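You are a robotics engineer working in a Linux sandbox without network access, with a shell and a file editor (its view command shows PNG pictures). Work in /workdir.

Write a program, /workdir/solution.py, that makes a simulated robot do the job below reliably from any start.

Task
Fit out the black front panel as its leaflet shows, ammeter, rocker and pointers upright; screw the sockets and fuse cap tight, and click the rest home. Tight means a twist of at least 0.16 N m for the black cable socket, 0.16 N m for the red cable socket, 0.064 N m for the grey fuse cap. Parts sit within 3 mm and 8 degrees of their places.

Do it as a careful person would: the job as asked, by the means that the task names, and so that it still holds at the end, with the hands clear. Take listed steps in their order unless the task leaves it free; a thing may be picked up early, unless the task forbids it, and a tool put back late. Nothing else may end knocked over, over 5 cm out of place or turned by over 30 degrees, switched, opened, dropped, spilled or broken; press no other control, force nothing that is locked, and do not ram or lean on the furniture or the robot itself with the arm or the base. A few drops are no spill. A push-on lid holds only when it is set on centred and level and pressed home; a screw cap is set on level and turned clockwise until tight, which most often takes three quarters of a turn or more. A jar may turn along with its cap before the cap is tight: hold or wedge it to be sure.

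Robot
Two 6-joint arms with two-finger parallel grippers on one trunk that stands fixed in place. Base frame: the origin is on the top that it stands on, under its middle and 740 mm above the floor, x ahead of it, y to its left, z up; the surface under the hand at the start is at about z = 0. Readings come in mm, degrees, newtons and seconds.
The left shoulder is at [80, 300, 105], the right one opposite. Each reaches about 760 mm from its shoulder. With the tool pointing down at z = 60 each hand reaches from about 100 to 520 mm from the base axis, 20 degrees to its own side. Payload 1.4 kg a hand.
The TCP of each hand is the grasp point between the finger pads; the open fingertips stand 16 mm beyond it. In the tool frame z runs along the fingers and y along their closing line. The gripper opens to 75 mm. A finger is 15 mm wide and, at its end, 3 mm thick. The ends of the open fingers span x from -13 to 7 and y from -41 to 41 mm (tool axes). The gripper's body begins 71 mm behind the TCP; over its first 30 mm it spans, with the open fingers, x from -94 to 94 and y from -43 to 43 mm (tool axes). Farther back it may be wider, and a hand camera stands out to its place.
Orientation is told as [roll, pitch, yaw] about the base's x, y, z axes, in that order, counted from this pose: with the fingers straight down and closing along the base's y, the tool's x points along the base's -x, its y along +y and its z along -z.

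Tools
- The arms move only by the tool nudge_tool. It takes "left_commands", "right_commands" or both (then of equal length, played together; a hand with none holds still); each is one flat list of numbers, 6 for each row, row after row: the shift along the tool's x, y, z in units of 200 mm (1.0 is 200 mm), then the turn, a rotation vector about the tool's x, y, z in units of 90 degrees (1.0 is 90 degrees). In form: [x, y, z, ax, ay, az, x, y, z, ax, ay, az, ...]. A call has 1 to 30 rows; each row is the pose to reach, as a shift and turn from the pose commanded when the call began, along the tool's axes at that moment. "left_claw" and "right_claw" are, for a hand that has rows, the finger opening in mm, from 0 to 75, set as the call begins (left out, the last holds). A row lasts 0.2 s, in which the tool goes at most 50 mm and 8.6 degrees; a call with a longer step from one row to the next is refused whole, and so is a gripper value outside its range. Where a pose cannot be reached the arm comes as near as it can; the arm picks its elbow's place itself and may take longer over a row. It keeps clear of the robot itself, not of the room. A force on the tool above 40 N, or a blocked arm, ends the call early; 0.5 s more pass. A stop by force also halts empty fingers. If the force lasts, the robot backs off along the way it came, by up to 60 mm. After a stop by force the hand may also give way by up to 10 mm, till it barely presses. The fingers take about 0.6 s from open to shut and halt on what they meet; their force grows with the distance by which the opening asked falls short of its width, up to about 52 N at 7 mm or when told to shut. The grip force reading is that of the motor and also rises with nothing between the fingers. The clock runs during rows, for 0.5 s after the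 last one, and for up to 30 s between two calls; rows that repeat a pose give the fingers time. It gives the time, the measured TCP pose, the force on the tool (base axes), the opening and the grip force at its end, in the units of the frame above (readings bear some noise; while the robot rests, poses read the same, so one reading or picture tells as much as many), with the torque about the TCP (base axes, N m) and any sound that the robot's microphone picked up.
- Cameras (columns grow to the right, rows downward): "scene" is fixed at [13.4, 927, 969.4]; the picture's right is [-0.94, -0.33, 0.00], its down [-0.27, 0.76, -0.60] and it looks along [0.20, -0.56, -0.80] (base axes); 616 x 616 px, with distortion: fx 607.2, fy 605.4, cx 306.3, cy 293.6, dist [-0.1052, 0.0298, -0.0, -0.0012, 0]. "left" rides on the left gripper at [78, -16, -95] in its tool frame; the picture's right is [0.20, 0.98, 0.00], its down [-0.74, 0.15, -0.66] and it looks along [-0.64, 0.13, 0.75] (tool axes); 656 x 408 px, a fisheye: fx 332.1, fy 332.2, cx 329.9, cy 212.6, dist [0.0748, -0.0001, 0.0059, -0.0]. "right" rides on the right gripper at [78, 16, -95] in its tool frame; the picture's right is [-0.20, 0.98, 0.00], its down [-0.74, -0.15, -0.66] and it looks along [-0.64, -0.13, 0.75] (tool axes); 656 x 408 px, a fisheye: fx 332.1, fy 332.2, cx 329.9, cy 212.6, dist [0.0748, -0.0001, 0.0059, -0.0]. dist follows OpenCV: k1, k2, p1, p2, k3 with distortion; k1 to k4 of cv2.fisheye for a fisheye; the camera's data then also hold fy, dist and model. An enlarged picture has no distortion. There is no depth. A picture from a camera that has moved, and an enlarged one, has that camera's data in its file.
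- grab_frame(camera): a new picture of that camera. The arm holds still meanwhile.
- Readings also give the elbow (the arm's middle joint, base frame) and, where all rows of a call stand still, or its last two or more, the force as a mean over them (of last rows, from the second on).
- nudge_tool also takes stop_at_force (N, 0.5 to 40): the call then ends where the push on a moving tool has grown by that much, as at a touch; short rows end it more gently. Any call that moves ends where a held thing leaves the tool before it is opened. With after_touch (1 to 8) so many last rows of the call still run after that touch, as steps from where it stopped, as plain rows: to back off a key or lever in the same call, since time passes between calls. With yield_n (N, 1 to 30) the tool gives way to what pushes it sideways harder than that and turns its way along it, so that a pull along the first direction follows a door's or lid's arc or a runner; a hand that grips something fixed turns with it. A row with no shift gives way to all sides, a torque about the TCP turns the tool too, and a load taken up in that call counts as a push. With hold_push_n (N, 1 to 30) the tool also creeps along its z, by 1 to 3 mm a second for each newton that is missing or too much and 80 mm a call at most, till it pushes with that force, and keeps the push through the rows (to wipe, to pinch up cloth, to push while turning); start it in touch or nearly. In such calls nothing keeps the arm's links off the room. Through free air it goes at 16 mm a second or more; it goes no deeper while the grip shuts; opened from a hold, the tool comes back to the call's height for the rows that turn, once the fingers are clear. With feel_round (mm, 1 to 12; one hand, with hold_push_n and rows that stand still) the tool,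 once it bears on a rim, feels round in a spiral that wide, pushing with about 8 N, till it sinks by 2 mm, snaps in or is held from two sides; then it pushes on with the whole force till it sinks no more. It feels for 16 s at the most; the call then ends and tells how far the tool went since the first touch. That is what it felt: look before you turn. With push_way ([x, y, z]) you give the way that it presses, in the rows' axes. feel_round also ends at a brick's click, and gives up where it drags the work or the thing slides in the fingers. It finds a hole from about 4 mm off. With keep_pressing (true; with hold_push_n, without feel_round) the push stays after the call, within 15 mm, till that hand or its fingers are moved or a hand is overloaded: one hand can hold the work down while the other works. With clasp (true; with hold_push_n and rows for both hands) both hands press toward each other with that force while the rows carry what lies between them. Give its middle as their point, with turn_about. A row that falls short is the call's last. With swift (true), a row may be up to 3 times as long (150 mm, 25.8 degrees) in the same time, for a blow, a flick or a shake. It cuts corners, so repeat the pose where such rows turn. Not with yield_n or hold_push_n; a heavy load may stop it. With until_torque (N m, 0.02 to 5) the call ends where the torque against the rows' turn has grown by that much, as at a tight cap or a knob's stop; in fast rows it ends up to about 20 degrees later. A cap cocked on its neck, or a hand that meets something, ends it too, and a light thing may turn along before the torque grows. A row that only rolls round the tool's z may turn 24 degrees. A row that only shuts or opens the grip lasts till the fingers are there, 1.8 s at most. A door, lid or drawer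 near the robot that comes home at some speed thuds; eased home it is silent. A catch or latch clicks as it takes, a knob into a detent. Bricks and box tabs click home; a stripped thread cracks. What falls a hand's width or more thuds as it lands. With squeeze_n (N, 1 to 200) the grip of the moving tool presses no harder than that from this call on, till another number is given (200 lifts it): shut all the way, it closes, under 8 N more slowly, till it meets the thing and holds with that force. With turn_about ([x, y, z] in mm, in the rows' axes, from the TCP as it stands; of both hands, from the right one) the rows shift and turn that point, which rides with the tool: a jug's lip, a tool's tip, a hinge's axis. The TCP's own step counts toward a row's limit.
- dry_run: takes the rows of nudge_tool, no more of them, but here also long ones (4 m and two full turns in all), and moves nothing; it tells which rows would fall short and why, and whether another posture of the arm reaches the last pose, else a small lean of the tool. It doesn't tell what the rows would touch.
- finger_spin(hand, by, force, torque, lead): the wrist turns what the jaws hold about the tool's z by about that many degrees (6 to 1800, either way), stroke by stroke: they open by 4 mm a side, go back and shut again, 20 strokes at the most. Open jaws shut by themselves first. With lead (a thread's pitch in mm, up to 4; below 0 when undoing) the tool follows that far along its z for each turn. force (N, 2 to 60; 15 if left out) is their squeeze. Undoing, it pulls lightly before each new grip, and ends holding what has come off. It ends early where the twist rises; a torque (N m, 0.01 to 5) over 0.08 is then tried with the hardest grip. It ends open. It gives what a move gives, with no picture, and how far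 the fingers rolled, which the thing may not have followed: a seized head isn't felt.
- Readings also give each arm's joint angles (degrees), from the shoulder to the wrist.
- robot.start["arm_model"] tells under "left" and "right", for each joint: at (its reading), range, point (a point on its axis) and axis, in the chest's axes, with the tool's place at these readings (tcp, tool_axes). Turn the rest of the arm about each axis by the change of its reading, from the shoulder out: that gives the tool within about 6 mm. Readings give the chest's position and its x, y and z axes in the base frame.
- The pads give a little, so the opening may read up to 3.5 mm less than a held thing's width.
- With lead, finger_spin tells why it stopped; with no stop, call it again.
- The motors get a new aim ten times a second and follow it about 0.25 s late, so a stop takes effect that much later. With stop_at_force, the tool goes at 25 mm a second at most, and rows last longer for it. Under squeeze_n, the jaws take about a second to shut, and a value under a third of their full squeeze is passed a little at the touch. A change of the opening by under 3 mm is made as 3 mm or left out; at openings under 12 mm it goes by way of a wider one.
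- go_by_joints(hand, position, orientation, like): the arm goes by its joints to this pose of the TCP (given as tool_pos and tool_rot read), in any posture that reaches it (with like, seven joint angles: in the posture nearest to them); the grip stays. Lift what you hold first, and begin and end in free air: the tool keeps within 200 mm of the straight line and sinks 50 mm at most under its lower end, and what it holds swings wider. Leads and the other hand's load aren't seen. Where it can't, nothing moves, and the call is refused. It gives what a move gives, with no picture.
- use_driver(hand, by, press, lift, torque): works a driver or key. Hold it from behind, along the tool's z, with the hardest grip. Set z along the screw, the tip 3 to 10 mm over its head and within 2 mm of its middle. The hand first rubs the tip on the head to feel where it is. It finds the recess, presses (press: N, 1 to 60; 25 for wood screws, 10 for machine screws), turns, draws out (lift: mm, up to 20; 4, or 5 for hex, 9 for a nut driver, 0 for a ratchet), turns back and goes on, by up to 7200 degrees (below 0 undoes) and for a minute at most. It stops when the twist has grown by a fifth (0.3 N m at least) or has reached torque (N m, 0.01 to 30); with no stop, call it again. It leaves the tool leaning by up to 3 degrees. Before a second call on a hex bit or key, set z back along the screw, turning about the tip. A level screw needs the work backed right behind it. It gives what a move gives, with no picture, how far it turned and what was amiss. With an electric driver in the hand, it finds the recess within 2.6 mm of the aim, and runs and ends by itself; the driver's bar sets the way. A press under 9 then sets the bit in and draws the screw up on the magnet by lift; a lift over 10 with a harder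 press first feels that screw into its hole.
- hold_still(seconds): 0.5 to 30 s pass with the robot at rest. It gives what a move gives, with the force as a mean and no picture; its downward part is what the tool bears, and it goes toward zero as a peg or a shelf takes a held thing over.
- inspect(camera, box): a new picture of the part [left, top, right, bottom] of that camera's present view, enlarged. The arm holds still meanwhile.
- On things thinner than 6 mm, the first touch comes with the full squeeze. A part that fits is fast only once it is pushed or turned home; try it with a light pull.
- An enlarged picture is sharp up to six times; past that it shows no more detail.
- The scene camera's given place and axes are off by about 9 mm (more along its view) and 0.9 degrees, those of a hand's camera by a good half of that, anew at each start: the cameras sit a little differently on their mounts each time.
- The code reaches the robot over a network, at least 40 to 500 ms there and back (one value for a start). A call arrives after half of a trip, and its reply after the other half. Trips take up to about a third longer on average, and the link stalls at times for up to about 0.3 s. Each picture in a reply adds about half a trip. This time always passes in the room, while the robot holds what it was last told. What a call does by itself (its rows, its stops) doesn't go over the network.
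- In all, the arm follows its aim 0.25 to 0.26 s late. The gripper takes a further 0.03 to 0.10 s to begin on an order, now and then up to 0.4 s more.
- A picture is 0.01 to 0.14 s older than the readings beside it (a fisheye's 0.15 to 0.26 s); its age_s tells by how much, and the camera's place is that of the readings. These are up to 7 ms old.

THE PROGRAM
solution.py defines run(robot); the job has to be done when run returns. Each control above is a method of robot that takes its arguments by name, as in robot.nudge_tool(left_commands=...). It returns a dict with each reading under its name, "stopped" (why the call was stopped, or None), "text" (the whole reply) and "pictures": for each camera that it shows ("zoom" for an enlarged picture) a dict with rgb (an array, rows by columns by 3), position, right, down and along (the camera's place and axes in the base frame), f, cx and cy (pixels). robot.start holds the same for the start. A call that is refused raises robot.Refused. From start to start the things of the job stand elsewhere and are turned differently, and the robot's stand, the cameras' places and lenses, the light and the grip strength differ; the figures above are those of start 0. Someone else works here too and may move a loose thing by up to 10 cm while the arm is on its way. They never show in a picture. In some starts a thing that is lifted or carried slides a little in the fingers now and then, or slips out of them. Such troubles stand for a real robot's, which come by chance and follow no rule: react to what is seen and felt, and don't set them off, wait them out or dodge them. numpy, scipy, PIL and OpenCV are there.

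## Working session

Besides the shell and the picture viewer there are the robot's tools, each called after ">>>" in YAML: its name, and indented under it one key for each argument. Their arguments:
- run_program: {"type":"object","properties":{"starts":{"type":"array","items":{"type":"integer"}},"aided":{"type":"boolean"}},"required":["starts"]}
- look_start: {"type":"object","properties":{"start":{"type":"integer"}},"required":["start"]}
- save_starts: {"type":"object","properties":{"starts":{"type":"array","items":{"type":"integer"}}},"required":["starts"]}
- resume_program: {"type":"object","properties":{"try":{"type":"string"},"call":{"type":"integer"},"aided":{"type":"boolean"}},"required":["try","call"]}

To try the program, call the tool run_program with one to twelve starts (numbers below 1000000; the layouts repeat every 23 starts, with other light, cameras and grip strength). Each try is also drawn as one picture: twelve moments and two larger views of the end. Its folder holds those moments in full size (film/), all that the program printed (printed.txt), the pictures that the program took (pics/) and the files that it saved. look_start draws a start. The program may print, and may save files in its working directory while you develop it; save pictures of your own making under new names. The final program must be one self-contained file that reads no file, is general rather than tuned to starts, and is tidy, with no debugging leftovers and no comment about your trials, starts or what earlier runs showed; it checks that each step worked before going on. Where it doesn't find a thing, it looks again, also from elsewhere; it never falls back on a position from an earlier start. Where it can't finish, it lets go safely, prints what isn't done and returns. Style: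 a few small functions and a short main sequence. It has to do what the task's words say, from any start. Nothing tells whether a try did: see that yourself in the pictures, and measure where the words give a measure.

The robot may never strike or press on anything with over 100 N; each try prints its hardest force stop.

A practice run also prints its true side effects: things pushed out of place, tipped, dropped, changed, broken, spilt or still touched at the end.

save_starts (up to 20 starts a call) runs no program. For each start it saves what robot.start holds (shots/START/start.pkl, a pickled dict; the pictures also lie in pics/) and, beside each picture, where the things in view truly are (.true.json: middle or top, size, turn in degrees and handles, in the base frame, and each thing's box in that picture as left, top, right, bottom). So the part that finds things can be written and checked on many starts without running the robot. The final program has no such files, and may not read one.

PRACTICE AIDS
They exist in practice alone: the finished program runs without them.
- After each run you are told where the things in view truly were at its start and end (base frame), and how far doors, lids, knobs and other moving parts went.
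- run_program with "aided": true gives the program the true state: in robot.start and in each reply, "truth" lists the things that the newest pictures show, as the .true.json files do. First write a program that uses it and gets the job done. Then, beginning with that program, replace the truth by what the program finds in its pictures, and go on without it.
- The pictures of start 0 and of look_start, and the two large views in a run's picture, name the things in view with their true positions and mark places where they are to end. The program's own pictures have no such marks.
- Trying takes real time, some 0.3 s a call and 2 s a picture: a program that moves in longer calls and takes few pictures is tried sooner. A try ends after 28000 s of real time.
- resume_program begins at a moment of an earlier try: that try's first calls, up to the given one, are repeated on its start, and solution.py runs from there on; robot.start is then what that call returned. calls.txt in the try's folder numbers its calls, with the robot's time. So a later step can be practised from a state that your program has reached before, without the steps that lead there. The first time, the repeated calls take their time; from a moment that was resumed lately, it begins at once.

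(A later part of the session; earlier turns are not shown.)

```bash
cd /workdir; cat dev/vis.py dev/models.py dev/parts.py dev/match.py dev/panel.py
```

```text
# ---------------------------------------------------------------- shapes


def circle(diameter, z, x=0.0, y=0.0, n=32):
    a = np.linspace(0, 2 * np.pi, n, endpoint=False)
    return np.c_[x + diameter / 2 * np.cos(a), y + diameter / 2 * np.sin(a), np.full(n, z)]


def oblong(length, width, z, x=0.0, y=0.0):
    return np.array([[x + i * length / 2, y + j * width / 2, z]
                     for i, j in ((1, 1), (-1, 1), (-1, -1), (1, -1))])


def lathe(*rings):
    return np.vstack([circle(*ring) for ring in rings])


def block(length, width, low, high, x=0.0, y=0.0):
    return np.vstack([oblong(length, width, z, x, y) for z in (low, high)])


def trace(a, b, step):
    """Points along the line from a to b, each with the line's direction."""
    n = max(1, round(norm(b - a) / step))
    points = a + np.outer((np.arange(n) + 0.5) / n, b - a)
    return np.c_[points, np.tile((b - a) / norm(b - a), (n, 1))]


class Shape:
    """Coloured convex solids, with outlines and white strokes drawn on faces that look up."""

    def __init__(self, solids, outlines=(), strokes=(), step=1.5):
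        self.solids, self.corners = solids, np.vstack([points for _, points in solids])
        self.middle = (self.corners.min(0) + self.corners.max(0)) / 2
        self.radius = norm(self.corners - self.middle, axis=1).max()
        self.planes, edges = [], []
        for _, points in solids:
            hull = ConvexHull(points)
            self.planes.append(np.unique(hull.equations.round(4), axis=0))
            normal = hull.equations[:, :3]
            for face, k in np.ndindex(*hull.neighbors.shape):
                other = hull.neighbors[face, k]
                bend = normal[face] @ normal[other]
                if other > face and bend < 0.9999:
                    ends = points[np.delete(hull.simplices[face], k)]
                    edges += [[*s, *normal[face], *normal[other], bend < 0.85, 0]
                              for s in trace(*ends, step)]
        sides = [(a, b, 0) for loop in outlines for a, b in zip(loop, np.roll(loop, 1, 0))]
        for a, b, white in sides + [(a, b, 1) for a, b in np.array(strokes, float)]:
            edges += [[*s, 0, 0, 1, 0, 0, 1, 1, white] for s in trace(a, b, step)]
        self.edges = np.array(edges)

    def hits(self, eye, points, margin=0.0):
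        """For each solid, the share of the way from eye to each point at which it is met."""
        found = []
        for planes in self.planes:
            rate = (points - eye) @ planes[:, :3].T + 1e-12
            share = -(planes[:, :3] @ eye + planes[:, 3] - margin) / rate
            enter = np.where(rate < 0, share, 0).max(1)
            found.append(np.where(enter < np.where(rate > 0, share, 9).min(1), enter, np.inf))
        return np.array(found)

    def seen_edges(self, eye):
        e = self.edges
        one, other = (((eye - e[:, :3]) * e[:, k:k + 3]).sum(1) > 0 for k in (6, 9))
        e = e[(one != other) | (one & (e[:, 12] > 0))]
        return e[self.hits(eye, e[:, :3], -0.05).min(0) > 1]


# ---------------------------------------------------------------- pictures


def to_pixels(lens, points):
    """Where points, given in the camera's own axes, appear in its picture."""
    side = norm(points[..., :2], axis=-1, keepdims=True) + 1e-9
    if "dist" in lens:
        angle = np.arctan2(side, points[..., 2:])
        radius = angle * np.polyval([*lens["dist"][3::-1], 1], angle ** 2)
    else:
        radius = side / np.maximum(points[..., 2:], 1e-3)
    focal = lens["f"], lens.get("fy", lens["f"])
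    return points[..., :2] / side * radius * focal + (lens["cx"], lens["cy"])


class View:
    """A picture, the pose of its camera and the (shape, pose) pairs that block its sight."""

    def __init__(self, picture, camera, screens=()):
        self.lens, self.camera, self.screens = picture, camera, []
        self.rgb = cv2.GaussianBlur(picture["rgb"].astype(np.float32), (0, 0), 0.7)
        self.clear = np.pad(np.ones(np.subtract(self.rgb.shape[:2], 2), np.float32), 1)
        for shape, pose in screens:
            self.screen(shape, pose)

    def screen(self, shape, pose):
        self.screens.append((shape, pose))
        self.cover(shape, pose)

    def cover(self, shape, pose):
        """Strikes what a shape hides out of the map of clear pixels."""
        for _, points in shape.solids:
            points = apply(inv(self.camera) @ pose, points)
            chords = np.linspace(points[:, None], points[None], 9).reshape(-1, 3)
            chords = chords[chords[:, 2] > 0.2 * norm(chords, axis=1)]
            if len(chords):
                hull = cv2.convexHull(np.int32(to_pixels(self.lens, chords)))
                cv2.fillConvexPoly(self.clear, hull, 0)
                cv2.polylines(self.clear, [hull], True, 0, int(self.lens["f"] / 60))

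    @property
    def table(self):
        """The colour of the table: that of most of the plain, lighter pixels."""
        rgb = self.rgb[::6, ::6][self.clear[::6, ::6] > 0]
        light = rgb.min(1)
        return np.median(rgb[light >= np.percentile(light, 40)], 0)

    def pixels(self, points):
        return to_pixels(self.lens, apply(inv(self.camera), points))

    def sample(self, pixels, image=None):
        maps = pixels.astype(np.float32)
        return cv2.remap(self.rgb if image is None else image, maps[..., 0], maps[..., 1],
                         cv2.INTER_LINEAR, borderMode=cv2.BORDER_REPLICATE)

    def shows(self, points):
        u = self.pixels(points)
        seen = ((u > 3) & (u < np.array(self.rgb.shape[1::-1]) - 4)).all(1)
        for shape, pose in self.screens:
            back = inv(pose)
            seen &= shape.hits(apply(back, self.camera[:3, 3]), apply(back, points), 1.5).min(0) > 1
        return seen

    def edges(self, shape, pose):
        """Visible edge points of a shape, their pixels, normals and which are white strokes."""
        e = shape.seen_edges((inv(pose) @ self.camera)[:3, 3])
        e = e[self.shows(apply(pose, e[:, :3]))]
        u = self.pixels(apply(pose, e[:, :3]))
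        along = self.pixels(apply(pose, e[:, :3] + 0.1 * e[:, 3:6])) - u
        across = along[:, ::-1] * (1, -1) / (norm(along, axis=1, keepdims=True) + 1e-9)
        return e[:, :3], u, across, e[:, 13] > 0

    def scale(self, pose):
        """Pixels to the millimetre at a pose."""
        return self.lens["f"] / norm(pose[:3, 3] - self.camera[:3, 3])


def match_edges(view, shape, pose, reach):
    """Looks across each visible edge, up to reach mm, for where the picture has it."""
    points, u, across, white = view.edges(shape, pose)
    if len(points) < 8:
        return None
    scale = view.scale(pose)
    span = max(reach * scale, 2.0)
    steps = np.arange(-int(2 * span + 3 * scale) - 8, int(2 * span + 3 * scale) + 9) / 2
    profile = np.sqrt(view.sample(u[:, None] + steps[:, None] * across[:, None]) + 10)
    blur = 2 * max(0.8, span / 10)
    strength = norm(gaussian_filter1d(profile, blur, 1, order=1), axis=2) * blur
    line = gaussian_filter1d(profile.min(2), 2 * max(0.6, 0.4 * scale), 1)
    line -= grey_opening(line, size=(1, int(2 * max(6, 3.5 * scale)) | 1))
    strength[white] = line[white] / 2
    left, peak, right = strength[:, :-2], strength[:, 1:-1], strength[:, 2:]
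    steps = steps[1:-1]
    peaks = peak * ((peak >= left) & (peak > right) & (abs(steps) <= span))
    best = np.arange(len(u)), (np.sqrt(peaks) * np.exp(-(steps / span) ** 2)).argmax(1)
    bulge = (right - left)[best] / np.maximum(2 * peak - left - right, 1e-6)[best]
    offset = steps[best[1]] + np.clip(bulge, -1, 1) / 4
    weight = peaks[best] ** 2 / (peaks[best] ** 2 + 0.25 ** 2)
    return points, across, (u * across).sum(1) + offset, weight, max(span / 4, 0.5)


def align(view, shape, start, slack, tries=1500):
    """The pose near start whose white strokes best cover the picture's, by a narrowing search."""
    rng, size = np.random.default_rng(0), view.scale(start)
    grey = np.sqrt(view.rgb.min(2) + 10)
    ground = cv2.morphologyEx(grey, cv2.MORPH_OPEN, np.ones((int(max(6, 4 * size)) | 1,) * 2))
    marks = (grey - ground > 1) & (ground < 0.85 * np.percentile(grey, 95))
    gap = cv2.distanceTransform((~marks).astype(np.uint8), cv2.DIST_L2, 3) / size
    eye = (inv(start) @ view.camera)[:3, 3]
    for width in (1, 0.5, 0.3, 0.2, 0.12, 0.07, 0.04):
        points, u, _, white = view.edges(shape, start)
        if white.sum() < 8:
            break
        slopes = np.array([view.pixels(apply(start @ motion(probe), points[white])) - u[white]
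                           for probe in np.eye(6) * 0.01]) / 0.01
        moves = rng.normal(size=(tries, 6)) * slack * width
        moves[0] = 0
        far = view.sample(u[white] + np.tensordot(moves, slopes, 1), gap)
        start = start @ motion(moves[np.minimum(far, 1 + 5 * width).mean(1).argmin()])
    return start


def fit(view, shape, start, slack, axes=np.eye(4), reaches=(2, 1.3, 0.8, 0.5, 0.4)):
    """Lays a shape onto a picture's edges, near start (slack: six spreads along and about axes).

    Returns its pose and the share of its visible edges that the picture bears out."""
    pivot = shift(*apply(start, shape.middle) - axes[:3, 3]) @ axes
    x, support, local = np.zeros(6), 0.0, inv(pivot) @ start
    for reach in reaches:
        matches = match_edges(view, shape, pivot @ motion(x) @ local, reach)
        if matches is None:
            return start, 0.0
        points, across, aim, weight, spread = matches
        errors = np.array([(view.pixels(apply(pivot @ motion(x + probe) @ local, points))
                            * across).sum(1) - aim for probe in np.eye(7, 6, -1) * 0.01]) / spread
        error, slope = errors[0], (errors[1:] - errors[0]).T / 0.01
        prior, change = np.diag(10 / np.square(slack)), np.zeros(6)
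        for _ in range(6):
            trust = weight / (1 + (error + slope @ change) ** 2)
            change = -np.linalg.solve((slope.T * trust) @ slope + prior,
                                      (slope.T * trust) @ error + prior @ x)
        x += change
        support = np.mean(weight * (abs(error + slope @ change) < 2))
    return pivot @ motion(x) @ local, support
PANEL_TOP = 50.0


def panel_shape():
    dots = [(-2 + r * np.cos(a), y + r * np.sin(a)) for y, r in ((54, 22), (-4, 18))
            for a in np.radians(np.arange(-120, 121, 24))] + [(-103, 60), (-103, -60)]
    strokes = [((x - i, y - j, 0), (x + i, y + j, 0)) for x, y in dots
               for i, j in ((0.1, 0), (0, 0.1))]
    strokes += [((x, -82, 0), (x, 82, 0)) for x in (108.7, -34.8)]
    strokes += [((-28, y, 0), (102, y, 0)) for y in (88.8, -88.8)]
    outlines = [circle(20.3, 0, 72, y, 16) for y in (-22, -64)]
    return Shape([("dark", block(230, 190, -20, 0))], outlines, strokes, step=4)


def finger_shape(side):
    sections = [(16, -4.5, 7, 0, 3), (-10, -27.5, 7.3, 0.5, 7), (-33, -45, 9, 1, 11),
                (-56, -94, 11, 0, 25), (-80, -94, 11, 0, 27)]
    rings = [[(x, side * y, z) for x in s[:2] for y in s[2:]] for z, *s in sections]
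    return Shape([("dark", np.array(a + b, float)) for a, b in zip(rings, rings[1:])])


PANEL = panel_shape()
# The panel's base, its clamps and the rack beside it, in the panel's frame.
FIXTURE = Shape([(None, points) for points in (
    block(230, 190, -20, 0), block(262, 231, -50, -40), block(141, 37, -50, -36, y=-170),
    *(block(21, 22, -40, 5, x, y) for x in (-95, 95) for y in (-101, 101)))], step=50)
# The left arm's foot and the trunk, in the base frame.
STAND = Shape([(None, block(74, 204, 0, 20, 60, 300)), (None, lathe((70, 0), (70, 130)) + FOOT * (1, 1, 0)),
               (None, lathe((120, 0), (120, 400)))], step=50)
SHOULDER = Shape([(None, lathe((120, 60), (120, 170)) + FOOT * (1, 1, 0))], step=50)
FINGERS = {side: finger_shape(side) for side in (1, -1)}
# ---------------------------------------------------------------- the parts


@dataclass(eq=False)
class Part:
    """A part's own frame has its origin under its middle, z up and x to the panel's top."""

    name: str
    shape: Shape
    seat: tuple          # its origin in the panel's frame when it is home
    travel: float        # how far it goes in from the first touch
    grip: float          # the height at which the pads take it
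    widths: tuple        # across its y and x there; one width if it is round
    rests: tuple         # the tilts in which it lies still, the usual ones first
    usual: int = 1       # how many of those are usual
    mark: tuple = ()     # points that are light and points that are darker when it is upright
    lean: int = 15       # the most that the tool may lean from its axis to fit it
    slim: bool = False   # it can be swung round between the pads
    dip: float = 9.0     # how far it is tilted to find its hole
    cup: bool = False    # it goes over its seat, not into it
    twist: float = 0.0   # N m, if it is screwed in
    catch: bool = True   # it clicks when it is pressed home

    @property
    def square(self):
        return len(self.widths) > 1

    @property
    def height(self):
        return self.shape.corners[:, 2].max()

    def middle(self, pose):
        return apply(pose, self.shape.middle)

    def resting(self, x, y, yaw, tilt):
        T = upright(0, 0, yaw) @ turn(*tilt) @ shift(*-self.shape.middle)
        return shift(x, y, -apply(T, self.shape.corners)[:, 2].min()) @ T

    def lies(self, x, y, tilt):
        """The poses in which it may lie at a place with a tilt, as far as they look different."""
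        symmetry = 360 if 0 < max(tilt) < 180 else 90 * len(set(self.widths)) * self.square
        return [self.resting(x, y, yaw, tilt) for yaw in range(0, symmetry or 1, 15)]


def stroke(x0, x1, ys, z):
    return [(x, y, z) for x in np.linspace(x0, x1, 6) for y in ys]


def lens(colour, y):
    shape = Shape([("dark", lathe((7.9, 0), (9.8, 1), (9.8, 13.1))), (None, lathe((15.7, 13.1), (15.7, 15.2))),
                   (colour, lathe((13.8, 15.2), (13.8, 25.5), (11.3, 28.2), (3, 29.9)))], step=0.8)
    return Part(f"{colour} lens", shape, (72, y, -12.5), 12.5, 23.5, (14,), ((0, 95), (0, 0)), slim=True, dip=12)


def knob(colour, size, top, y):
    body = 0.85 * size
    shape = Shape([("dark", lathe((size, 0), (size, 3.2))),
                   ("dark", lathe((body, 3.2), (body, 18), (0.77 * size, 20.4))),
                   (colour, lathe((top, 20.4), (top, 21.2)))],
                  [oblong(top / 2, 2.6, 21.6, top / 4 + 1)], step=0.8)
    mark = stroke(3, top / 2 - 1.5, [0], 21.6), stroke(3, top / 2 - 1.5, (-2.6, 2.6), 21.2)
    return Part(f"{colour} knob", shape, (-2, y, 3), 12, 11, (body,), ((0, 0), (0, 99), (0, 180)), mark=mark, cup=True)


def socket(name, colour, y):
    shape = Shape([("yellow", lathe((22, 0), (22, 15))), (colour, lathe((36.3, 15), (36.3, 17.1))),
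                   (colour, lathe((33.4, 17.1), (33.4, 30.9))), ("yellow", lathe((16.7, 30.9), (16.7, 32.6)))],
                  [circle(11, 33.3, n=24)], step=1)
    return Part(name, shape, (-75, y, -15), 15, 24, (33.4,), ((0, 0), (0, 65), (0, 95), (0, 180)), lean=0, twist=0.16)


METER = Shape([("dark", block(44, 44, 0, 22)),
               ("pale", np.vstack([block(49, 49, 22, 34.6), block(52, 49, 23, 33.1), block(49, 52, 23, 33.1)]))],
              [oblong(45.5, 46, 34.8, -0.3), oblong(10, 46, 34.8, -18)])
KEY = shift(z=31.8) @ turn(y=5.7)
ROCKER = Shape([("dark", block(27, 19, 0, 18)), ("dark", block(32, 24, 18, 28)),
                ("red", np.vstack([oblong(25, 17, 28), apply(KEY, oblong(25, 17, 0))]))], step=1)
FUSE = Shape([("metal", lathe((8, 0), (10, 1), (10, 9))), ("pale", lathe((9.5, 9), (9.5, 29.5))),
              ("metal", lathe((10, 29.5), (10, 37))), (None, lathe((10, 37), (8, 38)))], step=0.8)
CAP = Shape([("dark", lathe((21.6, 0), (21.6, 19.4)))], step=0.8)

PARTS = [  # in the leaflet's order
    Part("ammeter", METER, (68, 45, -22), 22, 28, (52, 52), ((0, 0), (0, 81), (0, 180)),
         mark=(stroke(15, 21, (-18, 0, 18), 35), stroke(-21, -15, (-18, 0, 18), 35)), dip=7),
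    Part("rocker", ROCKER, (2, -62, -18), 18, 23.5, (24, 32), ((0, 0), (82, 0), (90, 0), (0, 82), (0, 90), (0, 180)), 2,
         mark=(stroke(-7.5, -4.5, (-2.8, 2.8), 32.5), stroke(4.5, 7.5, (-2.8, 2.8), 31.3)), dip=11),
    lens("green", -22), lens("yellow", -64),
    socket("black socket", "dark", 60), socket("red socket", "red", -60),
    Part("fuse", FUSE, (-75, 0, -16.5), 24.5, 31, (10,), ((0, 0), (0, 90)), slim=True, dip=12, catch=False),
    Part("fuse cap", CAP, (-75, 0, 8), 14, 12, (21.6,), ((0, 0), (0, 90)), lean=0, dip=6, cup=True, twist=0.064),
    knob("red", 36, 25.4, 54), knob("blue", 28, 19.4, -4)]
# ---------------------------------------------------------------- recognising parts

HUES = {"red": 2, "yellow": 46, "green": 138, "blue": 224}


def ramp(value, zero, one):
    return np.clip((value - zero) / (one - zero), 0, 1)


def colour_maps(rgb):
    """How well each pixel, given relative to the table's colour, suits each colour's name."""
    red, green, blue = np.moveaxis(rgb, -1, 0)
    hue, top = heading((2 * red - green - blue, 1.732 * (green - blue))), rgb.max(-1)
    vivid = ramp((top - rgb.min(-1)) / (top + 0.15), 0.14, 0.3)
    maps = {name: vivid * ramp(abs(wrap(hue - own)), 32, 16) for name, own in HUES.items()}
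    maps["dark"] = (1 - vivid) * ramp(top, 0.72, 0.5)
    maps["pale"] = 1 - vivid - maps["dark"]
    maps["metal"] = (1 - vivid) * ramp(top, 0.95, 0.82) * ramp(top, 0.2, 0.35)
    maps["round"] = maps["pale"] * ramp(top, 1.3, 1.15)
    return maps


def edge_maps(image, faint):
    """Two maps that hold each edge's direction, and its strength up to one."""
    dx, dy = (cv2.Sobel(image, -1, *order, scale=1 / 8) for order in ((1, 0), (0, 1)))
    power = (dx * dx + dy * dy).sum(2) + faint ** 2
    return (dx * dx - dy * dy).sum(2) / power, (2 * dx * dy).sum(2) / power


class Patch:
    """The piece of a view round a point, set square to the line of sight."""

    def __init__(self, view, point, radius):
        self.view, self.eye, sight = view, view.camera[:3, 3], point - view.camera[:3, 3]
        side = np.cross(view.camera[:3, 1], sight)
        self.axes = np.array([a / norm(a) for a in (side, np.cross(sight, side), sight)])
        self.fine = np.clip(0.8 * view.scale(shift(*point)), 0.8, 1.6)
        self.focal, self.half = self.fine * norm(sight), int(radius * self.fine)
        steps = np.arange(-2 * self.half, 2 * self.half + 1) / (2 * self.fine)
        pixels = view.pixels(point + np.dstack(np.meshgrid(steps, steps)) @ self.axes[:2])
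        self.rgb = cv2.pyrDown(view.sample(pixels))
        self.clear = view.sample(pixels[::2, ::2], view.clear)
        lit = self.rgb[self.clear > 0.5] / view.table
        lit = np.clip(np.percentile(lit.min(1), 65), 0.6, 1.5) if len(lit) else 1
        self.rgb /= np.float32(view.table * lit)
        self.colours = colour_maps(self.rgb)
        self.edges = edge_maps(np.sqrt(self.rgb + 0.05), 0.022)

    def pixels(self, points):
        local = (points - self.eye) @ self.axes.T
        return local[..., :2] / local[..., 2:] * self.focal + self.half

    def paint(self, shape, pose):
        """A small picture of a shape, as one mask for each colour, and that picture's corner."""
        u, level = self.pixels(apply(pose, shape.corners)), apply(inv(pose), self.eye)[2]
        corner = np.floor(u.min(0) - 4 * self.fine)
        size = np.ceil(u.max(0) + 4 * self.fine - corner).astype(int)
        names = list(dict.fromkeys(colour for colour, _ in shape.solids))
        label = np.zeros(size[::-1] * 3, np.uint8)
        for colour, points in sorted(shape.solids, key=lambda s: -abs(s[1][:, 2].mean() - level)):
            hull = np.int32(16 * (3 * (self.pixels(apply(pose, points)) - corner) + 1))
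            cv2.fillConvexPoly(label, cv2.convexHull(hull), 1 + names.index(colour), shift=4)
        return {name: cv2.resize(np.float32(label == k), size, interpolation=cv2.INTER_AREA)
                for k, name in enumerate(["round", *names])}, corner

    def match(self, shape, pose, axes, reach=25):
        """How well a shape suits the patch, and its best pose, slid along two given axes."""
        masks, corner = self.paint(shape, pose)
        if max(masks["round"].shape) > len(self.rgb):
            return 0.0, pose

        def total(image, mask):
            return cv2.matchTemplate(np.float32(image * self.clear), mask, cv2.TM_CCORR)

        def mean(found, mask, unseen):
            spare = 0.1 * mask.sum() + 12 * self.fine
            return (found + unseen * spare) / (total(1, mask) + spare)

        drawn = edge_maps(cv2.GaussianBlur(np.dstack(list(masks.values())), (0, 0), 0.6), 0.25)
        outline = mean(sum(map(total, self.edges, drawn)), np.hypot(*drawn), 0)
        rim = cv2.dilate(1 - masks["round"], np.ones((int(7 * self.fine) | 1,) * 2))
        masks["round"] *= rim
        colours = [mean(total(self.colours[name], mask), mask, 0.6)
                   for name, mask in masks.items() if name]
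        score = outline * (np.mean(colours, 0) + np.min(colours, 0)) / 2
        rows, columns = np.indices(score.shape)
        near = np.hypot(columns - corner[0], rows - corner[1]) < reach * self.fine
        _, best, _, place = cv2.minMaxLoc(score * near)
        middle = apply(pose, shape.middle)
        slope = self.pixels(middle + axes) - self.pixels(middle)
        return best, shift(*np.linalg.solve(slope.T, place - corner) @ axes) @ pose
# ---------------------------------------------------------------- the panel

PANEL_VIEWS = [(290, 10, 0, 0), (200, 0, 0, 0), (210, 0, -20, 75), (210, 25, 5, 90),
               (250, 10, 20, 30), (200, 0, 15, -70), (220, 25, -10, -80), (240, 25, -15, 0)]


def darkest_patch(view):
    """Where a dark slab of the panel's size lies on the lighter table."""
    xs, ys = np.arange(0, 700, 4.0), np.arange(0, 800, 4.0)
    cells = np.stack(np.meshgrid(xs, ys, [PANEL_TOP], indexing="ij"), -1).reshape(-1, 3)
    seen = view.shows(cells).reshape(len(xs), -1)
    grey = view.sample(view.pixels(cells).reshape(len(xs), -1, 2)).max(2)
    dark = np.where(grey < 0.62 * np.percentile(grey[seen], 75), 1.0, -1.0) * seen
    inner, outer = (cv2.boxFilter(dark, -1, size, normalize=False) for size in ((47, 57), (67, 77)))
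    score = (2 * inner - outer) * np.outer(abs(xs - 330) < 130, abs(ys - 400) < 200)
    i, j = np.unravel_index(score.argmax(), dark.shape)
    return shift(xs[i], ys[j], PANEL_TOP)


def sight_panel(arm, view, guess, doubt):
    """Fits the panel near a guess that may be off by doubt mm; a good fit counts as a sighting."""
    rng, best = np.random.default_rng(0), (guess, 0.0)
    for k in range(1 + int(doubt / 2)):
        start = guess @ shift(*rng.normal(size=2) * doubt * min(k, 1))
        start = align(view, PANEL, start, doubt * np.array([1, 1, 0.4, 0.17, 0.17, 0.17]))
        found = fit(view, PANEL, start, (30, 30, 20, 6, 6, 6), reaches=(3, 2, 1.5, 1, 0.5, 0.5))
        best = max(best, found, key=lambda pair: pair[1])
        if best[1] > 0.72:
            break
    note("panel", six(best[0]), best[1], k)
    if best[1] < 0.6:
        return None
    arm.sightings.append((arm.read, inv(best[0]) @ view.camera))
    return best[0]


def find_panel(arm):
    """Finds the panel, and calibrates the arm by looking at it from several sides."""
    panel, middle = None, np.array([330, 400, PANEL_TOP])
    for stance in PANEL_VIEWS * 2:
        arm.travel(gaze(middle, *stance), left_claw=75)
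        view = arm.look()
        guess = darkest_patch(view) if panel is None else panel
        seen = sight_panel(arm, view, guess, 16 / (1 + len(arm.sightings)))
        if seen is not None:
            panel = arm.calibrate(seen)
            middle = panel[:3, 3]
        if len(arm.sightings) == len(PANEL_VIEWS):
            break
    if len(arm.sightings) < 4:
        raise Lost("the panel is not to be found")
    return panel
```

```bash
cd /workdir; cat dev/ls.sh dev/lg.sh; ls runs | tail -15; cat tmp/ed.py; ls runs/026_start0 | head -30; grep -n -E "=====|MISHAP|DONE|FAILED|CRASH" runs/026_start0/log.txt | cut -c1-260
```

```text
#!/bin/bash
# condensed log: run from [to]
W=600 /workdir/dev/lg.sh "$@" | python3 -c "
import sys,re
n='';out=[]
for l in sys.stdin:
    l=l.strip()
    if l.startswith('#'):
        n=l.split()[0];m=re.search(r' w [\d.]+ [\d.]+ (.+)',l)
        if m: out.append(n+'!'+re.sub(r'; the commanded pose is now the measured one|\(left hand\)|stopped in ','',m.group(1))[:${X:-110}])
        elif 'dry_run' in l and 'every row' not in l: out.append('dry!')
        continue
    if l.startswith(('guess','plan direct','local','above','dipped','dragged','righted','grasp off')) and not ${A:-0}: continue
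    l=re.sub(r'(\d\.\d)\d(?=[ \]])',r'\1',l) if '[' in l and not l.startswith(('measure','in hand','seen','at')) else l
    if l.startswith('measure'): l=re.sub(r'[()\[\]]','',l.split('[',1)[1])[:${M:-32}]
    if l.startswith('at '): l=re.sub(r'(\d+)\.\d+(?=[ \]].*low)',r'\1',l).replace('tilt','t').replace('yaw','y')
    if l.startswith('====='): out.append('\n'+n+' '+l)
    else: out.append(l.replace('[ ','[').replace(' ]',']'))
print(' | '.join(out))"
#!/bin/bash
# lg.sh run from-pattern [to-pattern]
sed -n "/$2/,${3:-\$}p" /workdir/runs/$1/log.txt | grep -v "grab_frame\|inspect" | sed -E "s/np.float64//g; s/(\.[0-9])[0-9]{5,}/\1/g; s/nudge_ //; s/'//g; s/left_//g; s/stops so far: [0-9]+, the hardest at [0-9]+ N//; s/, push_way: \[[^]]*\]//; s/ +/ /g; s/, / /g; s/^\[ *[0-9]+\] //" | cut -c1-${W:-250}
025_start21
025_start5
025_start9
026_start0
026_start1
026_start10
026_start11
026_start12
026_start13
026_start19
026_start2
026_start20
026_start21
026_start4
026_start8
def sub(f,a,b,n=1):
    s=open(f).read(); assert a in s,(f,a[:50]); open(f,'w').write(s.replace(a,b,n))
def between(f,a,b,new):
    s=open(f).read(); i=s.index(a); j=s.index(b,i) if b else len(s); open(f,'w').write(s[:i]+new+s[j:])
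A,B,P,J,V='dev/arm.py dev/bench.py dev/plan.py dev/job.py dev/vis.py'.split()
calls.pkl
calls.txt
film
film.png
log.txt
pics
printed.txt
recs.pkl
s036_ammeter.png
s038_ammeter.png
s045_ammeter.png
s047_ammeter.png
s066_ammeter.png
s069_rocker.png
s072_rocker.png
s079_rocker.png
s081_rocker.png
s103_rocker.png
s114_rocker.png
s144_greenlens.png
s166_greenlens.png
s209_greenlens.png
s256_greenlens.png
s275_greenlens.png
s294_yellowlens.png
s296_yellowlens.png
s304_yellowlens.png
s313_yellowlens.png
s316_yellowlens.png
s335_blacksocket.png
55:[  204] ===== ammeter
102:[  320] DONE ammeter 0
106:[  334] ===== rocker
163:[  478] MISHAP the rocker is not fast
176:[  505] DONE rocker 1
180:[  513] ===== green lens
216:[  605] MISHAP stopped in row 18 (left hand): the arm was blocked (arm near the robot's body); the commanded pose is now the measured one
241:[  631] MISHAP there is no room to take the green lens
265:[  652] MISHAP there is no room to take the green lens
321:[  777] MISHAP there is no room to take the green lens
358:[  888] MISHAP stopped in row 18 (left hand): the arm was blocked (arm near the robot's body); the commanded pose is now the measured one
380:[  913] MISHAP there is no room to take the green lens
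404:[  939] MISHAP there is no room to take the green lens
406:[  941] FAILED green lens 7
407:[  941] ===== yellow lens
468:[ 1085] DONE yellow lens 0
469:[ 1085] ===== black socket
482:[ 1108] MISHAP the hand is held up
483:[ 1108] CRASH n advance     self.take()     ~~~~~~~~~^^   File "solution.py", line 1366, in take     seen = bench.find(part)   File "solution.py", line 1039, in find     if part in self.places and self.measure(part, attempt):                               
484:[ 1108] ===== red socket
486:[ 1109] CRASH n advance     self.take()     ~~~~~~~~~^^   File "solution.py", line 1366, in take     seen = bench.find(part)   File "solution.py", line 1039, in find     if part in self.places and self.measure(part, attempt):                               
487:[ 1109] ===== fuse
489:[ 1110] CRASH n advance     self.take()     ~~~~~~~~~^^   File "solution.py", line 1366, in take     seen = bench.find(part)   File "solution.py", line 1039, in find     if part in self.places and self.measure(part, attempt):                               
490:[ 1110] ===== fuse cap
491:[ 1110] CRASH n advance     self.take()     ~~~~~~~~~^^   File "solution.py", line 1366, in take     seen = bench.find(part)   File "solution.py", line 1039, in find     if part in self.places and self.measure(part, attempt):                               
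492:[ 1110] ===== red knob
493:[ 1110] CRASH n advance     self.take()     ~~~~~~~~~^^   File "solution.py", line 1366, in take     seen = bench.find(part)   File "solution.py", line 1039, in find     if part in self.places and self.measure(part, attempt):                               
494:[ 1110] ===== blue knob
495:[ 1110] CRASH n advance     self.take()     ~~~~~~~~~^^   File "solution.py", line 1366, in take     seen = bench.find(part)   File "solution.py", line 1039, in find     if part in self.places and self.measure(part, attempt):                               
```

```bash
cd /workdir; W=330 dev/lg.sh 026_start0 "===== black socket" "/CRASH/" | head -30; echo; grep -n "held up" runs/026_start10/log.txt | head; W=330 dev/lg.sh 026_start10 "===== green lens" "/CRASH/" | head -30
```

```text
===== black socket
#334 12 {claw: 75} t 551.1 [377.1 716.7 125.2] F [1.3 2.3 2.0] Tz 0.02 w 74.8 0.0 stops so far: 2
measure black socket [(black socket 0.55) (black socket 0.22) (black socket 0.21)]
at [ 87.37 288.44 -33.67] low -0.11 tilt 1.0 yaw -5.03 0.44
plan 17.41 6.27 lean 25.0 tilt 24.63 pad [-0. 0. 24.] open 49.18 detour
#336 22 {claw: (49.1)} t 559.5 [402.3 727.3 81.9] F [0.1 1.5 0.9] Tz -0.02 w 49.6 0.1 stops so far: 2
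shows 1.0
confirm [-2.31 4.59 0.45] [-1.21 1.09 4.94] 0.41 0.4
#338 3 t 561.5 [403.6 735.1 67.5] F [5.1 5.3 0.5] Tz -0.04 w 49.6 0.1 stops so far: 2
#339 2 t 562.6 [403.7 735.2 66.3] F [0.6 1.0 0.4] Tz -0.03 w 49.6 0.1 stops so far: 2
#340 1 t 563.5 [403.4 734.9 59.8] F [1.2 1.1 0.0] Tz -0.05 w 49.6 0.0 stops so far: 2
MISHAP the hand is held up
CRASH n advance self.take() ~~~~~~~~~^^ File "solution.py" line 1366 in take seen = bench.find(part) File "solution.py" line 1039 in find if part in self.places and self.measure(part attempt): ~~~~~~~~~~~~^^^^^^^^^^^^^^^ File "solution.py" line 999 in measure self.arm.travel(self.vantage(part attempt) claw=75) ~~~~~~~~~~~~~~~^^^

198:[  551] MISHAP the hand is held up
===== green lens
#120 13 {claw: 75} t 249.5 [539.6 86.0 112.0] F [-4.9 2.3 -2.2] Tz -0.05 w 75.0 0.1 
measure green lens [(green lens 0.52) (yellow lens 0.2) (green lens 0.2)]
at [ 212.24 -221.6 -42.22] low -0.06 tilt -0.09 yaw 13.04 0.54
plan 35.73 13.51 lean -70.0 tilt 24.99 pad [ 0. 0. 14.95] open 32.77 detour
#122 11 {claw: (32.7)} t 256.1 [569.0 77.4 58.2] F [-3.2 1.9 -1.9] Tz 0.01 w 33.0 0.0 
shows 1.0
confirm [13.01 0.08 -0.15] [-1.35 -0.45 -0.13] 0.47 0.36
MISHAP the hand is held up
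CRASH n advance self.take() ~~~~~~~~~^^ File "solution.py" line 1366 in take seen = bench.find(part) File "solution.py" line 1039 in find if part in self.places and self.measure(part attempt): ~~~~~~~~~~~~^^^^^^^^^^^^^^^ File "solution.py" line 999 in measure self.arm.travel(self.vantage(part attempt) claw=75) ~~~~~~~~~~~~~~~^^^
```

```bash
cd /workdir; W=260 dev/lg.sh 026_start0 "===== green lens" "/FAILED/" | awk '/dry_run/{c++; if(c%8!=1) next} {print}' | head -70
```

```text
===== green lens
#115 dry_run left hand would fall short: row 2 (row 2: the arm would meet the robots body; short by 6.0 mm and 0.0 degrees; no clear posture reaches the last pose
#118 8 {claw: 75} t 249.2 [152.2 343.1 99.1] F [1.6 1.4 0.6] Tz -0.03 w 74.5 0.1 
measure green lens [(green lens 0.3) (fuse 0.18) (fuse cap 0.16)]
#120 23 {claw: 0} t 255.2 [148.1 167.5 158.2] F [1.6 -0.4 0.8] Tz 0.02 w 0.0 20.1 
#122 10 {claw: 0} t 258.4 [271.1 73.9 201.0] F [-1.2 1.6 -1.3] Tz 0.03 w 0.0 20.1 
#124 9 {claw: 0} t 261.2 [394.0 184.1 199.4] F [-1.0 0.2 -0.3] Tz -0.04 w 0.0 19.5 
#126 9 {claw: 0} t 264.2 [300.8 285.5 172.5] F [1.5 -0.2 0.6] Tz 0.02 w 0.0 19.7 
#128 25 {claw: 0} t 270.3 [253.1 368.3 196.7] F [1.1 -0.5 0.9] Tz -0.04 w 0.0 20.5 
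#130 24 {claw: 0} t 276.2 [292.2 566.1 172.6] F [-1.1 -1.1 -0.2] Tz 0.01 w 0.0 19.6 
#132 15 {claw: 0} t 280.3 [305.8 508.9 202.1] F [0.1 -0.2 0.4] Tz 0.01 w 0.0 19.9 
#134 10 {claw: 0} t 283.5 [152.4 451.2 161.3] F [1.3 1.0 1.3] Tz 0.02 w 0.0 19.8 
#136 19 {claw: 0} t 288.4 [161.0 279.5 150.2] F [0.9 0.6 1.4] Tz -0.02 w 0.0 20.2 
leaflet [150. 12. -50. 0. 0. -3.]
guess blue knob 0.55 [425.91 287.9 10.6 ] 1.0 56.17
guess red knob 0.46 [274.06 704.99 10.6 ] 1.0 -39.74
guess fuse cap 0.41 [162.21 608.08 9.7 ] 1.0 0.0
guess yellow lens 0.41 [456.3 138.37 7.84] -0.09 -135.0
guess green lens 0.39 [130.52 342.25 7.84] -0.09 -120.0
guess fuse 0.33 [250.37 162.58 19. ] 1.0 0.0
guess red socket 0.32 [ 96.93 465.96 16.3 ] 1.0 0.0
guess black socket 0.3 [407.44 745.42 16.3 ] 1.0 0.0
#139 18 {claw: 75} t 297.9 [173.4 358.6 101.1] F [-2.8 -1.1 -0.3] Tz 0.03 w 74.8 0.2 stops so far: 1 / stopped in row 18 (left hand): the arm was blocked (arm near the robots body); the commanded pose is now the measured one
MISHAP stopped in row 18 (left hand): the arm was blocked (arm near the robots body); the commanded pose is now the measured one
#140 4 t 299.4 [180.4 361.0 122.3] F [0.1 -1.3 -1.2] Tz 0.01 w 74.8 0.2 stops so far: 1
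#143 7 {claw: 75} t 302.0 [154.2 348.1 91.3] F [1.4 0.6 0.9] Tz 0.02 w 74.8 0.1 left hand out of reach approached as far as the arm can: row 6 (row 6: the arm would meet the robots body; short by 5.0 mm and 0.0 degrees) / stops so far: 1
measure green lens [(green lens 0.37) (green lens 0.19) (fuse 0.19)]
at [-193.42 -112.17 -42.87] low -0.72 tilt -0.08 yaw -125.85 0.47
#147 dry_run left hand would fall short: row 2 3 (row 2: the arm would meet the robots body; short by 15.0 mm and 0.0 degrees; no clear posture reaches the last 
#155 dry_run left hand would fall short: row 2 3 (row 2: the arm would meet the robots body; short by 21.0 mm and 1.0 degrees; no clear posture reaches the last 
MISHAP there is no room to take the green lens
#162 4 t 311.5 [153.9 347.9 91.2] F [0.4 0.5 -0.2] Tz -0.05 w 74.8 0.0 left hand out of reach approached as far as the arm can: row 1 (row 1: the arm would meet the robots body; short by 8.0 mm and 0.0 degrees) / stops so far: 1
#164 dry_run every row is in reach
#165 8 {claw: 75} t 314.2 [156.0 342.3 90.8] F [1.8 1.3 0.6] Tz 0.0 w 74.8 0.0 left hand out of reach approached as far as the arm can: row 7 (row 7: the arm would meet the robots body; short by 4.0 mm and 0.0 degrees) / stops so far: 1
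measure green lens [(green lens 0.36) (green lens 0.2) (fuse 0.19)]
at [-193.16 -112. -42.92] low -0.77 tilt -0.09 yaw -126.82 0.51
#174 dry_run left hand would fall short: row 2 3 (row 2: the arm would meet the robots body; short by 12.0 mm and 0.0 degrees; no clear posture reaches the last 
#182 dry_run left hand would fall short: row 2 3 (row 2: the arm would meet the robots body; short by 31.0 mm and 1.0 degrees; no clear posture reaches the last 
MISHAP there is no room to take the green lens
#183 4 t 323.2 [155.7 342.2 91.2] F [0.7 1.0 0.7] Tz -0.02 w 74.8 0.1 left hand out of reach approached as far as the arm can: row 1 (row 1: the arm would meet the robots body; short by 9.0 mm and 0.0 degrees) / stops so far: 1
#187 18 {claw: 75} t 328.3 [152.8 341.4 101.8] F [1.9 -0.2 1.1] Tz 0.0 w 74.8 0.1 stops so far: 1
measure green lens [(green lens 0.3) (fuse 0.18) (fuse cap 0.17)]
#189 23 {claw: 0} t 334.2 [147.0 168.2 156.3] F [0.6 -1.1 1.4] Tz -0.01 w 0.0 0.1 stops so far: 1
#191 10 {claw: 0} t 337.2 [271.6 72.3 203.3] F [-2.1 1.3 -0.7] Tz 0.02 w 0.0 0.1 stops so far: 1
#193 9 {claw: 0} t 340.1 [391.3 186.5 197.7] F [-1.2 0.5 -0.9] Tz -0.04 w 0.0 0.0 stops so far: 1
#195 8 {claw: 0} t 342.8 [303.8 284.1 173.1] F [1.7 -1.5 1.2] Tz -0.01 w 0.0 0.0 stops so far: 1
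#197 25 {claw: 0} t 348.9 [252.7 367.2 195.7] F [0.5 0.0 1.4] Tz -0.01 w 0.0 0.0 stops so far: 1
#199 25 {claw: 0} t 355.0 [291.1 565.7 171.1] F [-0.8 -1.2 -0.6] Tz 0.01 w 0.0 0.1 stops so far: 1
#201 15 {claw: 0} t 359.2 [304.9 507.9 202.4] F [0.1 0.6 0.1] Tz -0.04 w 0.0 0.1 stops so far: 1
#203 10 {claw: 0} t 362.3 [151.7 452.9 163.3] F [1.0 0.2 1.3] Tz 0.03 w 0.0 0.1 stops so far: 1
#205 19 {claw: 0} t 367.3 [162.0 278.5 149.8] F [1.0 -1.0 2.1] Tz 0.02 w 0.0 0.1 stops so far: 1
leaflet [150. 12. -50. 0. 0. -3.]
guess blue knob 0.54 [425.94 287.86 10.6 ] 1.0 56.47
guess red knob 0.46 [273.78 706.17 10.6 ] 1.0 -38.95
guess yellow lens 0.43 [456.37 138.32 7.84] -0.09 -135.0
guess fuse cap 0.42 [161.91 608.07 9.7 ] 1.0 0.0
guess green lens 0.41 [130.55 342.23 7.84] -0.09 -120.0
guess fuse 0.36 [250.38 162.58 19. ] 1.0 0.0
guess red socket 0.32 [ 96.94 465.97 16.3 ] 1.0 0.0
guess black socket 0.29 [407.44 745.45 16.3 ] 1.0 0.0
#208 18 {claw: 75} t 376.8 [151.9 346.0 85.7] F [0.8 0.8 -0.6] Tz 0.0 w 74.8 0.0 stops so far: 1
measure green lens [(green lens 0.37) (fuse 0.19) (green lens 0.19)]
at [-193.57 -112.22 -42.9 ] low -0.74 tilt -0.08 yaw -125.92 0.51
#213 dry_run left hand would fall short: row 2 3 (row 2: the arm would meet the robots body; short by 21.0 mm and 0.0 degrees; no clear posture reaches the last 
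#221 dry_run left hand would fall short: row 2 3 (row 2: the arm would meet the robots body; short by 32.0 mm and 0.0 degrees; no clear posture reaches the last 
MISHAP there is no room to take the green lens
#226 4 t 386.1 [151.1 345.8 86.2] F [0.8 1.3 -1.6] Tz -0.04 w 74.8 0.0 left hand out of reach approached as far as the arm can: row 1 (row 1: the arm would meet the robots body; short by 8.0 mm and 0.0 degrees) / stops so far: 1
#230 18 {claw: 75} t 391.3 [151.7 340.6 102.4] F [0.6 1.0 0.5] Tz 0.03 w 74.8 0.1 stops so far: 1
measure green lens [(green lens 0.3) (fuse 0.17) (fuse cap 0.17)]
#232 23 {claw: 0} t 397.2 [146.6 166.6 156.2] F [1.1 -1.1 0.8] Tz 0.01 w 0.0 12.2 stops so far: 1
```

```bash
cd /workdir; A=1 dev/ls.sh 026_start2 "===== yellow lens" "/DONE/" | cut -c1-4000; echo; dev/ls.sh 026_start11 "===== yellow lens" "/FAILED/" | cut -c1-2500
```

```text
 ===== yellow lens | yellow lens 0.42 yellow lens 0.2 | at [182 -211 -41] low 0.17 t -0.08 y 96.97 0.61 | plan 22.8 8.0 lean 110.0 tilt 15.3 pad [0. -0. 23.5] open 29.7 detour | shows 1.0 | confirm [9.6 -10.6 0.0] [-0.9 -0.0 -0.0] 0.0 0.03 | MISHAP the yellow lens is not where it was | yellow lens 0.42 yellow lens 0.2 | at [182 -211 -41] low 0.18 t -0.08 y 96.87 0.62 | plan 22.9 8.0 lean 110.0 tilt 15.4 pad [-0. -0. 23.5] open 29.7 detour | shows 1.0 | confirm [9.9 -8.2 0.] [0.4 0.0 0.0] 0.0 0.03 | MISHAP the yellow lens is not where it was | yellow lens 0.42 yellow lens 0.2 | at [182 -211 -41] low 0.37 t -0.08 y 97.02 0.62 | plan 22.9 8.0 lean 110.0 tilt 15.3 pad [0. -0. 23.5] open 29.7 detour | shows 1.0 | confirm [9.6 -9.7 -0.] [-0.1 0.0 -0.0] 0.0 0.03 | MISHAP the yellow lens is not where it was | yellow lens 0.42 yellow lens 0.2 | at [182 -210 -41] low 0.49 t -0.08 y 97.26 0.63 | plan 22.9 8.1 lean 110.0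 tilt 15.4 pad [0. -0. 23.5] open 29.7 detour | shows 1.0 | confirm [9.2 -9.1 0.] [0.8 0.0 0.0] 0.0 0.04 | MISHAP the yellow lens is not where it was | yellow lens 0.42 yellow lens 0.2 | at [182 -211 -42] low 0.04 t -0.08 y 97.19 0.6 | plan 23.1 8.2 lean 110.0 tilt 15.4 pad [0. -0. 23.5] open 29.7 detour | shows 1.0 | confirm [10.9 3.9 -0.0] [0.9 0.0 0.0] 0.0 0.03 | MISHAP the yellow lens is not where it was | yellow lens 0.42 yellow lens 0.2 | at [182. -211 -41] low 0.31 t -0.08 y 97.18 0.59 | plan 22.8 8.0 lean 110.0 tilt 15.3 pad [0. 0. 23.5] open 29.7 detour | shows 1.0 | confirm [2.4 -2.2 -0.0] [1.4 0.0 0.1] 0.0 0.03 | MISHAP the yellow lens is not where it was | yellow lens 0.4 yellow lens 0.15 | at [186 -213 -41] low 0.78 t -0.09 y 98.38 0.76 | plan 22.3 15.9 lean 95.0 tilt -0.1 pad [0. 0. 23.5] open 19.6 direct | shows 1.0 | confirm [-2.1 2.7 -0.8] [-0.1 0.2 0.1] 0.5 0.77 | grasp off [0.6 -0.0 -1.1 -0.1 0.0 0.0] | in hand [-0.79 -0.61 -1.87 -1.17 0.19 0.24] 0.8 lean 95.48 pad [-0.36 -0.18 24.65] | half [14.0 -1.2 44.2] -0.1 10.7 | folded [2.2 -0.5 48.] 4.32 | in hand [0.89 0.66 1.16 0.78 -0.24 -0.02] 0.73 lean -0.43 pad [-1.16 -0.53 23.51] | in hand [-0.18 0.01 0.14 0.3 0.39 -0.02] 0.74 lean -0.12 pad [-1.14 -0.41 23.36] | local [0.3 0.4 0.2] [-0.0 -0.4 0.0] 0.93 | above 90 [-0.1 1.3 8.4 11.9 -0.1 0.1] | dipped 90 [-0.0 3.5 -0.1 12.6 -0.0 -0.0] | wiggled 90 [2.3 -2.1 -8.1 -1.5 -0.7 -0.5] | sunk 90 [2.2 -0.4 -12.7 -0.1 -0.5 -0.5] | eased 90 [1.3 -0.2 -12.3 0. -0.3 -0.2] | touch [0.1 1.7 -0.3 -0.6 0.2 0.1] | #298!heard: snap | pressed 20 [-0.6 0.3 3.7 0.2 -0.1 0.0] | DONE yellow lens 6


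 ===== yellow lens | yellow lens 0.4 yellow lens 0.21 | at [10 -129 -42] low -0.36 t -0.08 y 161.66 0.63 | plan 27.7 13.7 lean 100.0 tilt 5.2 pad [0. -0. 23.5] open 19.7 detour | shows 1.0 | confirm [-0.0 -0.0 -0.6] [0.0 0.6 -0.0] 0.3 0.7 | in hand [-1.61 0.04 0.11 0.73 0.28 0.2] 0.75 lean 100.28 pad [0.31 0.26 23.61] | down off [0.1 -0.2 0.7 -0.0 -0.0 0.0] at [205.8 151.0 7.8] -0.09 | yellow lens 0.47 yellow lens 0.2 | at [-158 -300 -42] low -0.6 t -0.08 y 43.56 0.6 | plan 8.6 6.5 lean 85.0 tilt -9.6 pad [-0. -0. 23.5] open 29.7 direct | shows 1.0 | confirm [-1.9 -0.3 -0.7] [-0.8 0.0 -0.0] 0.5 0.7 | in hand [10.07 0.85 -0.19 -0.53 -13.22 -0.07] 0.21 lean 71.78 pad [-4.62 -1.1 26.58] | #184!row 3 : the held thing left the tool | MISHAP stopped in row 3 (left hand): the held thing left the tool; the commanded pose is now the measured one |  |  | leaflet [162. 15. -50. 0. 0. 0.] |  | leaflet [162. 15. -50. 0. 0. 0.] | leaflet [162. 15. -50. 0. 0. 0.] | MISHAP the yellow lens is not to be found | FAILED yellow lens 2
```

```bash
cd /workdir; cat tmp/pic.py tmp/tr.py; grep -n "inspect" runs/026_start2/log.txt | sed -n 14,34p | tr '\n' ' '; ls runs/026_start2/*yellow*; W=250 dev/lg.sh 026_start2 "===== yellow lens" "/MISHAP/"; W=250 dev/lg.sh 026_start11 "===== yellow lens" "/MISHAP/" | tail -16
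```

```text
import pickle,glob,sys
def pic(run,n):
    recs=pickle.load(open(f'/workdir/runs/{run}/recs.pkl','rb'))
    files=sorted([f for f in glob.glob(f'/workdir/runs/{run}/pics/*.png') if not f.split('/')[-1].startswith('000')],key=lambda f:int(f.split('/')[-1].split('_')[0]))
    if len(files)!=len(recs): print('mismatch',len(files),len(recs),file=sys.stderr)
    return files[[r['n'] for r in recs].index(n)]
if __name__=='__main__':
    print(*[pic(sys.argv[1],int(n)) for n in sys.argv[2:]])
import pickle,sys,numpy as np
def series(run,name):
    for n,nm,k,r in pickle.load(open(f'/workdir/runs/{run}/calls.pkl','rb')):
        t=r.get('truth')
        if not t: continue
        if isinstance(t,dict): t=[x for v in t.values() for x in (v['things'] if isinstance(v,dict) else v)]
        for x in t:
            if x['name']==name: yield n,x;break
if __name__=='__main__':
    last=None;o=[]
    for n,x in series(sys.argv[1],sys.argv[2]):
        s=(*[int(c) for c in x['centre']],int(x['yaw']),x['tilt'])
        if s!=last and n>=int((sys.argv+[0])[3]): o.append(f'#{n}{s}'.replace(', ',' '))
        last=s
    print(' '.join(o[:int((sys.argv+[0,40])[4]) if len(sys.argv)>4 else 40]))
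176:[  513] #113 inspect 209:[  570] #134 inspect 213:[  578] #136 inspect 219:[  600] #139 inspect 228:[  613] #145 inspect 240:[  652] #155 inspect 246:[  659] #158 inspect 255:[  672] #164 inspect 266:[  704] #172 inspect 279:[  769] #183 inspect 285:[  776] #186 inspect 294:[  789] #192 inspect 308:[  857] #203 inspect 312:[  884] #206 inspect 344:[  945] #227 inspect 350:[  969] #230 inspect 356:[  987] #233 inspect 362:[ 1006] #236 inspect 368:[ 1016] #239 inspect 374:[ 1037] #242 inspect 380:[ 1050] #245 inspect runs/026_start2/s227_yellowlens.png
runs/026_start2/s230_yellowlens.png
runs/026_start2/s233_yellowlens.png
runs/026_start2/s236_yellowlens.png
runs/026_start2/s239_yellowlens.png
runs/026_start2/s242_yellowlens.png
runs/026_start2/s245_yellowlens.png
runs/026_start2/s248_yellowlens.png
runs/026_start2/s251_yellowlens.png
runs/026_start2/s254_yellowlens.png
runs/026_start2/s257_yellowlens.png
runs/026_start2/s260_yellowlens.png
runs/026_start2/s262_yellowlens.png
runs/026_start2/s264_yellowlens.png
runs/026_start2/s272_yellowlens.png
runs/026_start2/s279_yellowlens.png
runs/026_start2/s281_yellowlens.png
===== yellow lens
#225 30 {claw: 75} t 469.8 [469.6 216.0 137.3] F [-4.7 1.0 -1.9] Tz -0.03 w 75.0 0.0 
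#226 8 {claw: 75} t 472.0 [540.0 178.7 127.9] F [-3.8 0.5 -1.7] Tz 0.01 w 75.0 0.0 
measure yellow lens [(yellow lens 0.42) (yellow lens 0.26) (fuse 0.11)]
at [ 182.22 -211.8 -41.99] low 0.17 tilt -0.08 yaw 96.97 0.61
plan 22.89 8.01 lean 110.0 tilt 15.32 pad [ 0. -0. 23.5] open 29.7 detour
#228 30 {claw: (29.7)} t 483.6 [477.2 208.6 142.7] F [4.8 -1.0 2.1] Tz 0.06 w 29.4 0.0 
#229 7 {claw: (29.7)} t 485.6 [569.5 182.8 73.5] F [-9.5 2.0 -3.0] Tz -0.02 w 29.4 0.1 
shows 1.0
confirm [ 9.64 -10.68 0.03] [-0.99 -0.03 -0.08] 0.01 0.03
MISHAP the yellow lens is not where it was
#172 20 {claw: (29.7)} t 398.4 [201.4 132.1 66.2] F [0.0 0.4 1.8] Tz 0.03 w 29.7 0.1 
shows 1.0
confirm [-1.94 -0.38 -0.7 ] [-0.83 0.09 -0.08] 0.54 0.7
#174 3 t 400.7 [198.4 132.6 39.4] F [1.4 0.8 0.9] Tz -0.02 w 29.7 0.1 
#175 3 t 402.1 [199.7 133.8 18.4] F [-2.1 -1.1 3.3] Tz -0.06 w 29.5 0.0 
#176 2 t 403.4 [200.1 134.0 18.3] F [-2.9 -1.1 4.3] Tz -0.06 w 29.5 0.1 
grasp off [-1.09 -0.64 -0.61 0.23 -0.04 0.12]
#177 3 {claw: 0.0 squeeze_n: 13} t 405.9 [203.1 132.3 18.3] F [-1.2 -2.1 4.0] Tz 0.03 w 13.8 10.5 
#178 hold_s 0 {seconds: 1} t 407.8 [203.1 132.3 18.3] F [-0.8 -2.1 2.8] Tz 0.04 w 13.8 10.1 
#179 4 t 410.0 [199.3 135.0 57.9] F [-0.6 0.4 -0.7] Tz 0.02 w 13.0 14.9 
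in hand [ 10.07 0.85 -0.19 -0.53 -13.22 -0.07] 0.21 lean 71.78 pad [-4.62 -1.1 26.58]
#181 19 t 416.4 [315.1 322.1 56.7] F [-0.6 0.1 -0.4] Tz 0.02 w 13.0 14.8 
#182 2 t 417.7 [314.7 322.1 34.9] F [0.9 -0.5 1.7] Tz 0.03 w 13.0 14.8 
#183 13 t 421.1 [313.6 338.3 46.5] F [-0.3 -2.4 -11.6] Tz -0.02 w 12.2 9.9 
#184 4 t 422.6 [319.4 349.2 74.8] F [-1.6 -0.3 -1.9] Tz 0.03 w 0.0 25.3 stopped in row 3 (left hand): the held thing left the tool; the commanded pose is now the measured one
MISHAP stopped in row 3 (left hand): the held thing left the tool; the commanded pose is now the measured one
```

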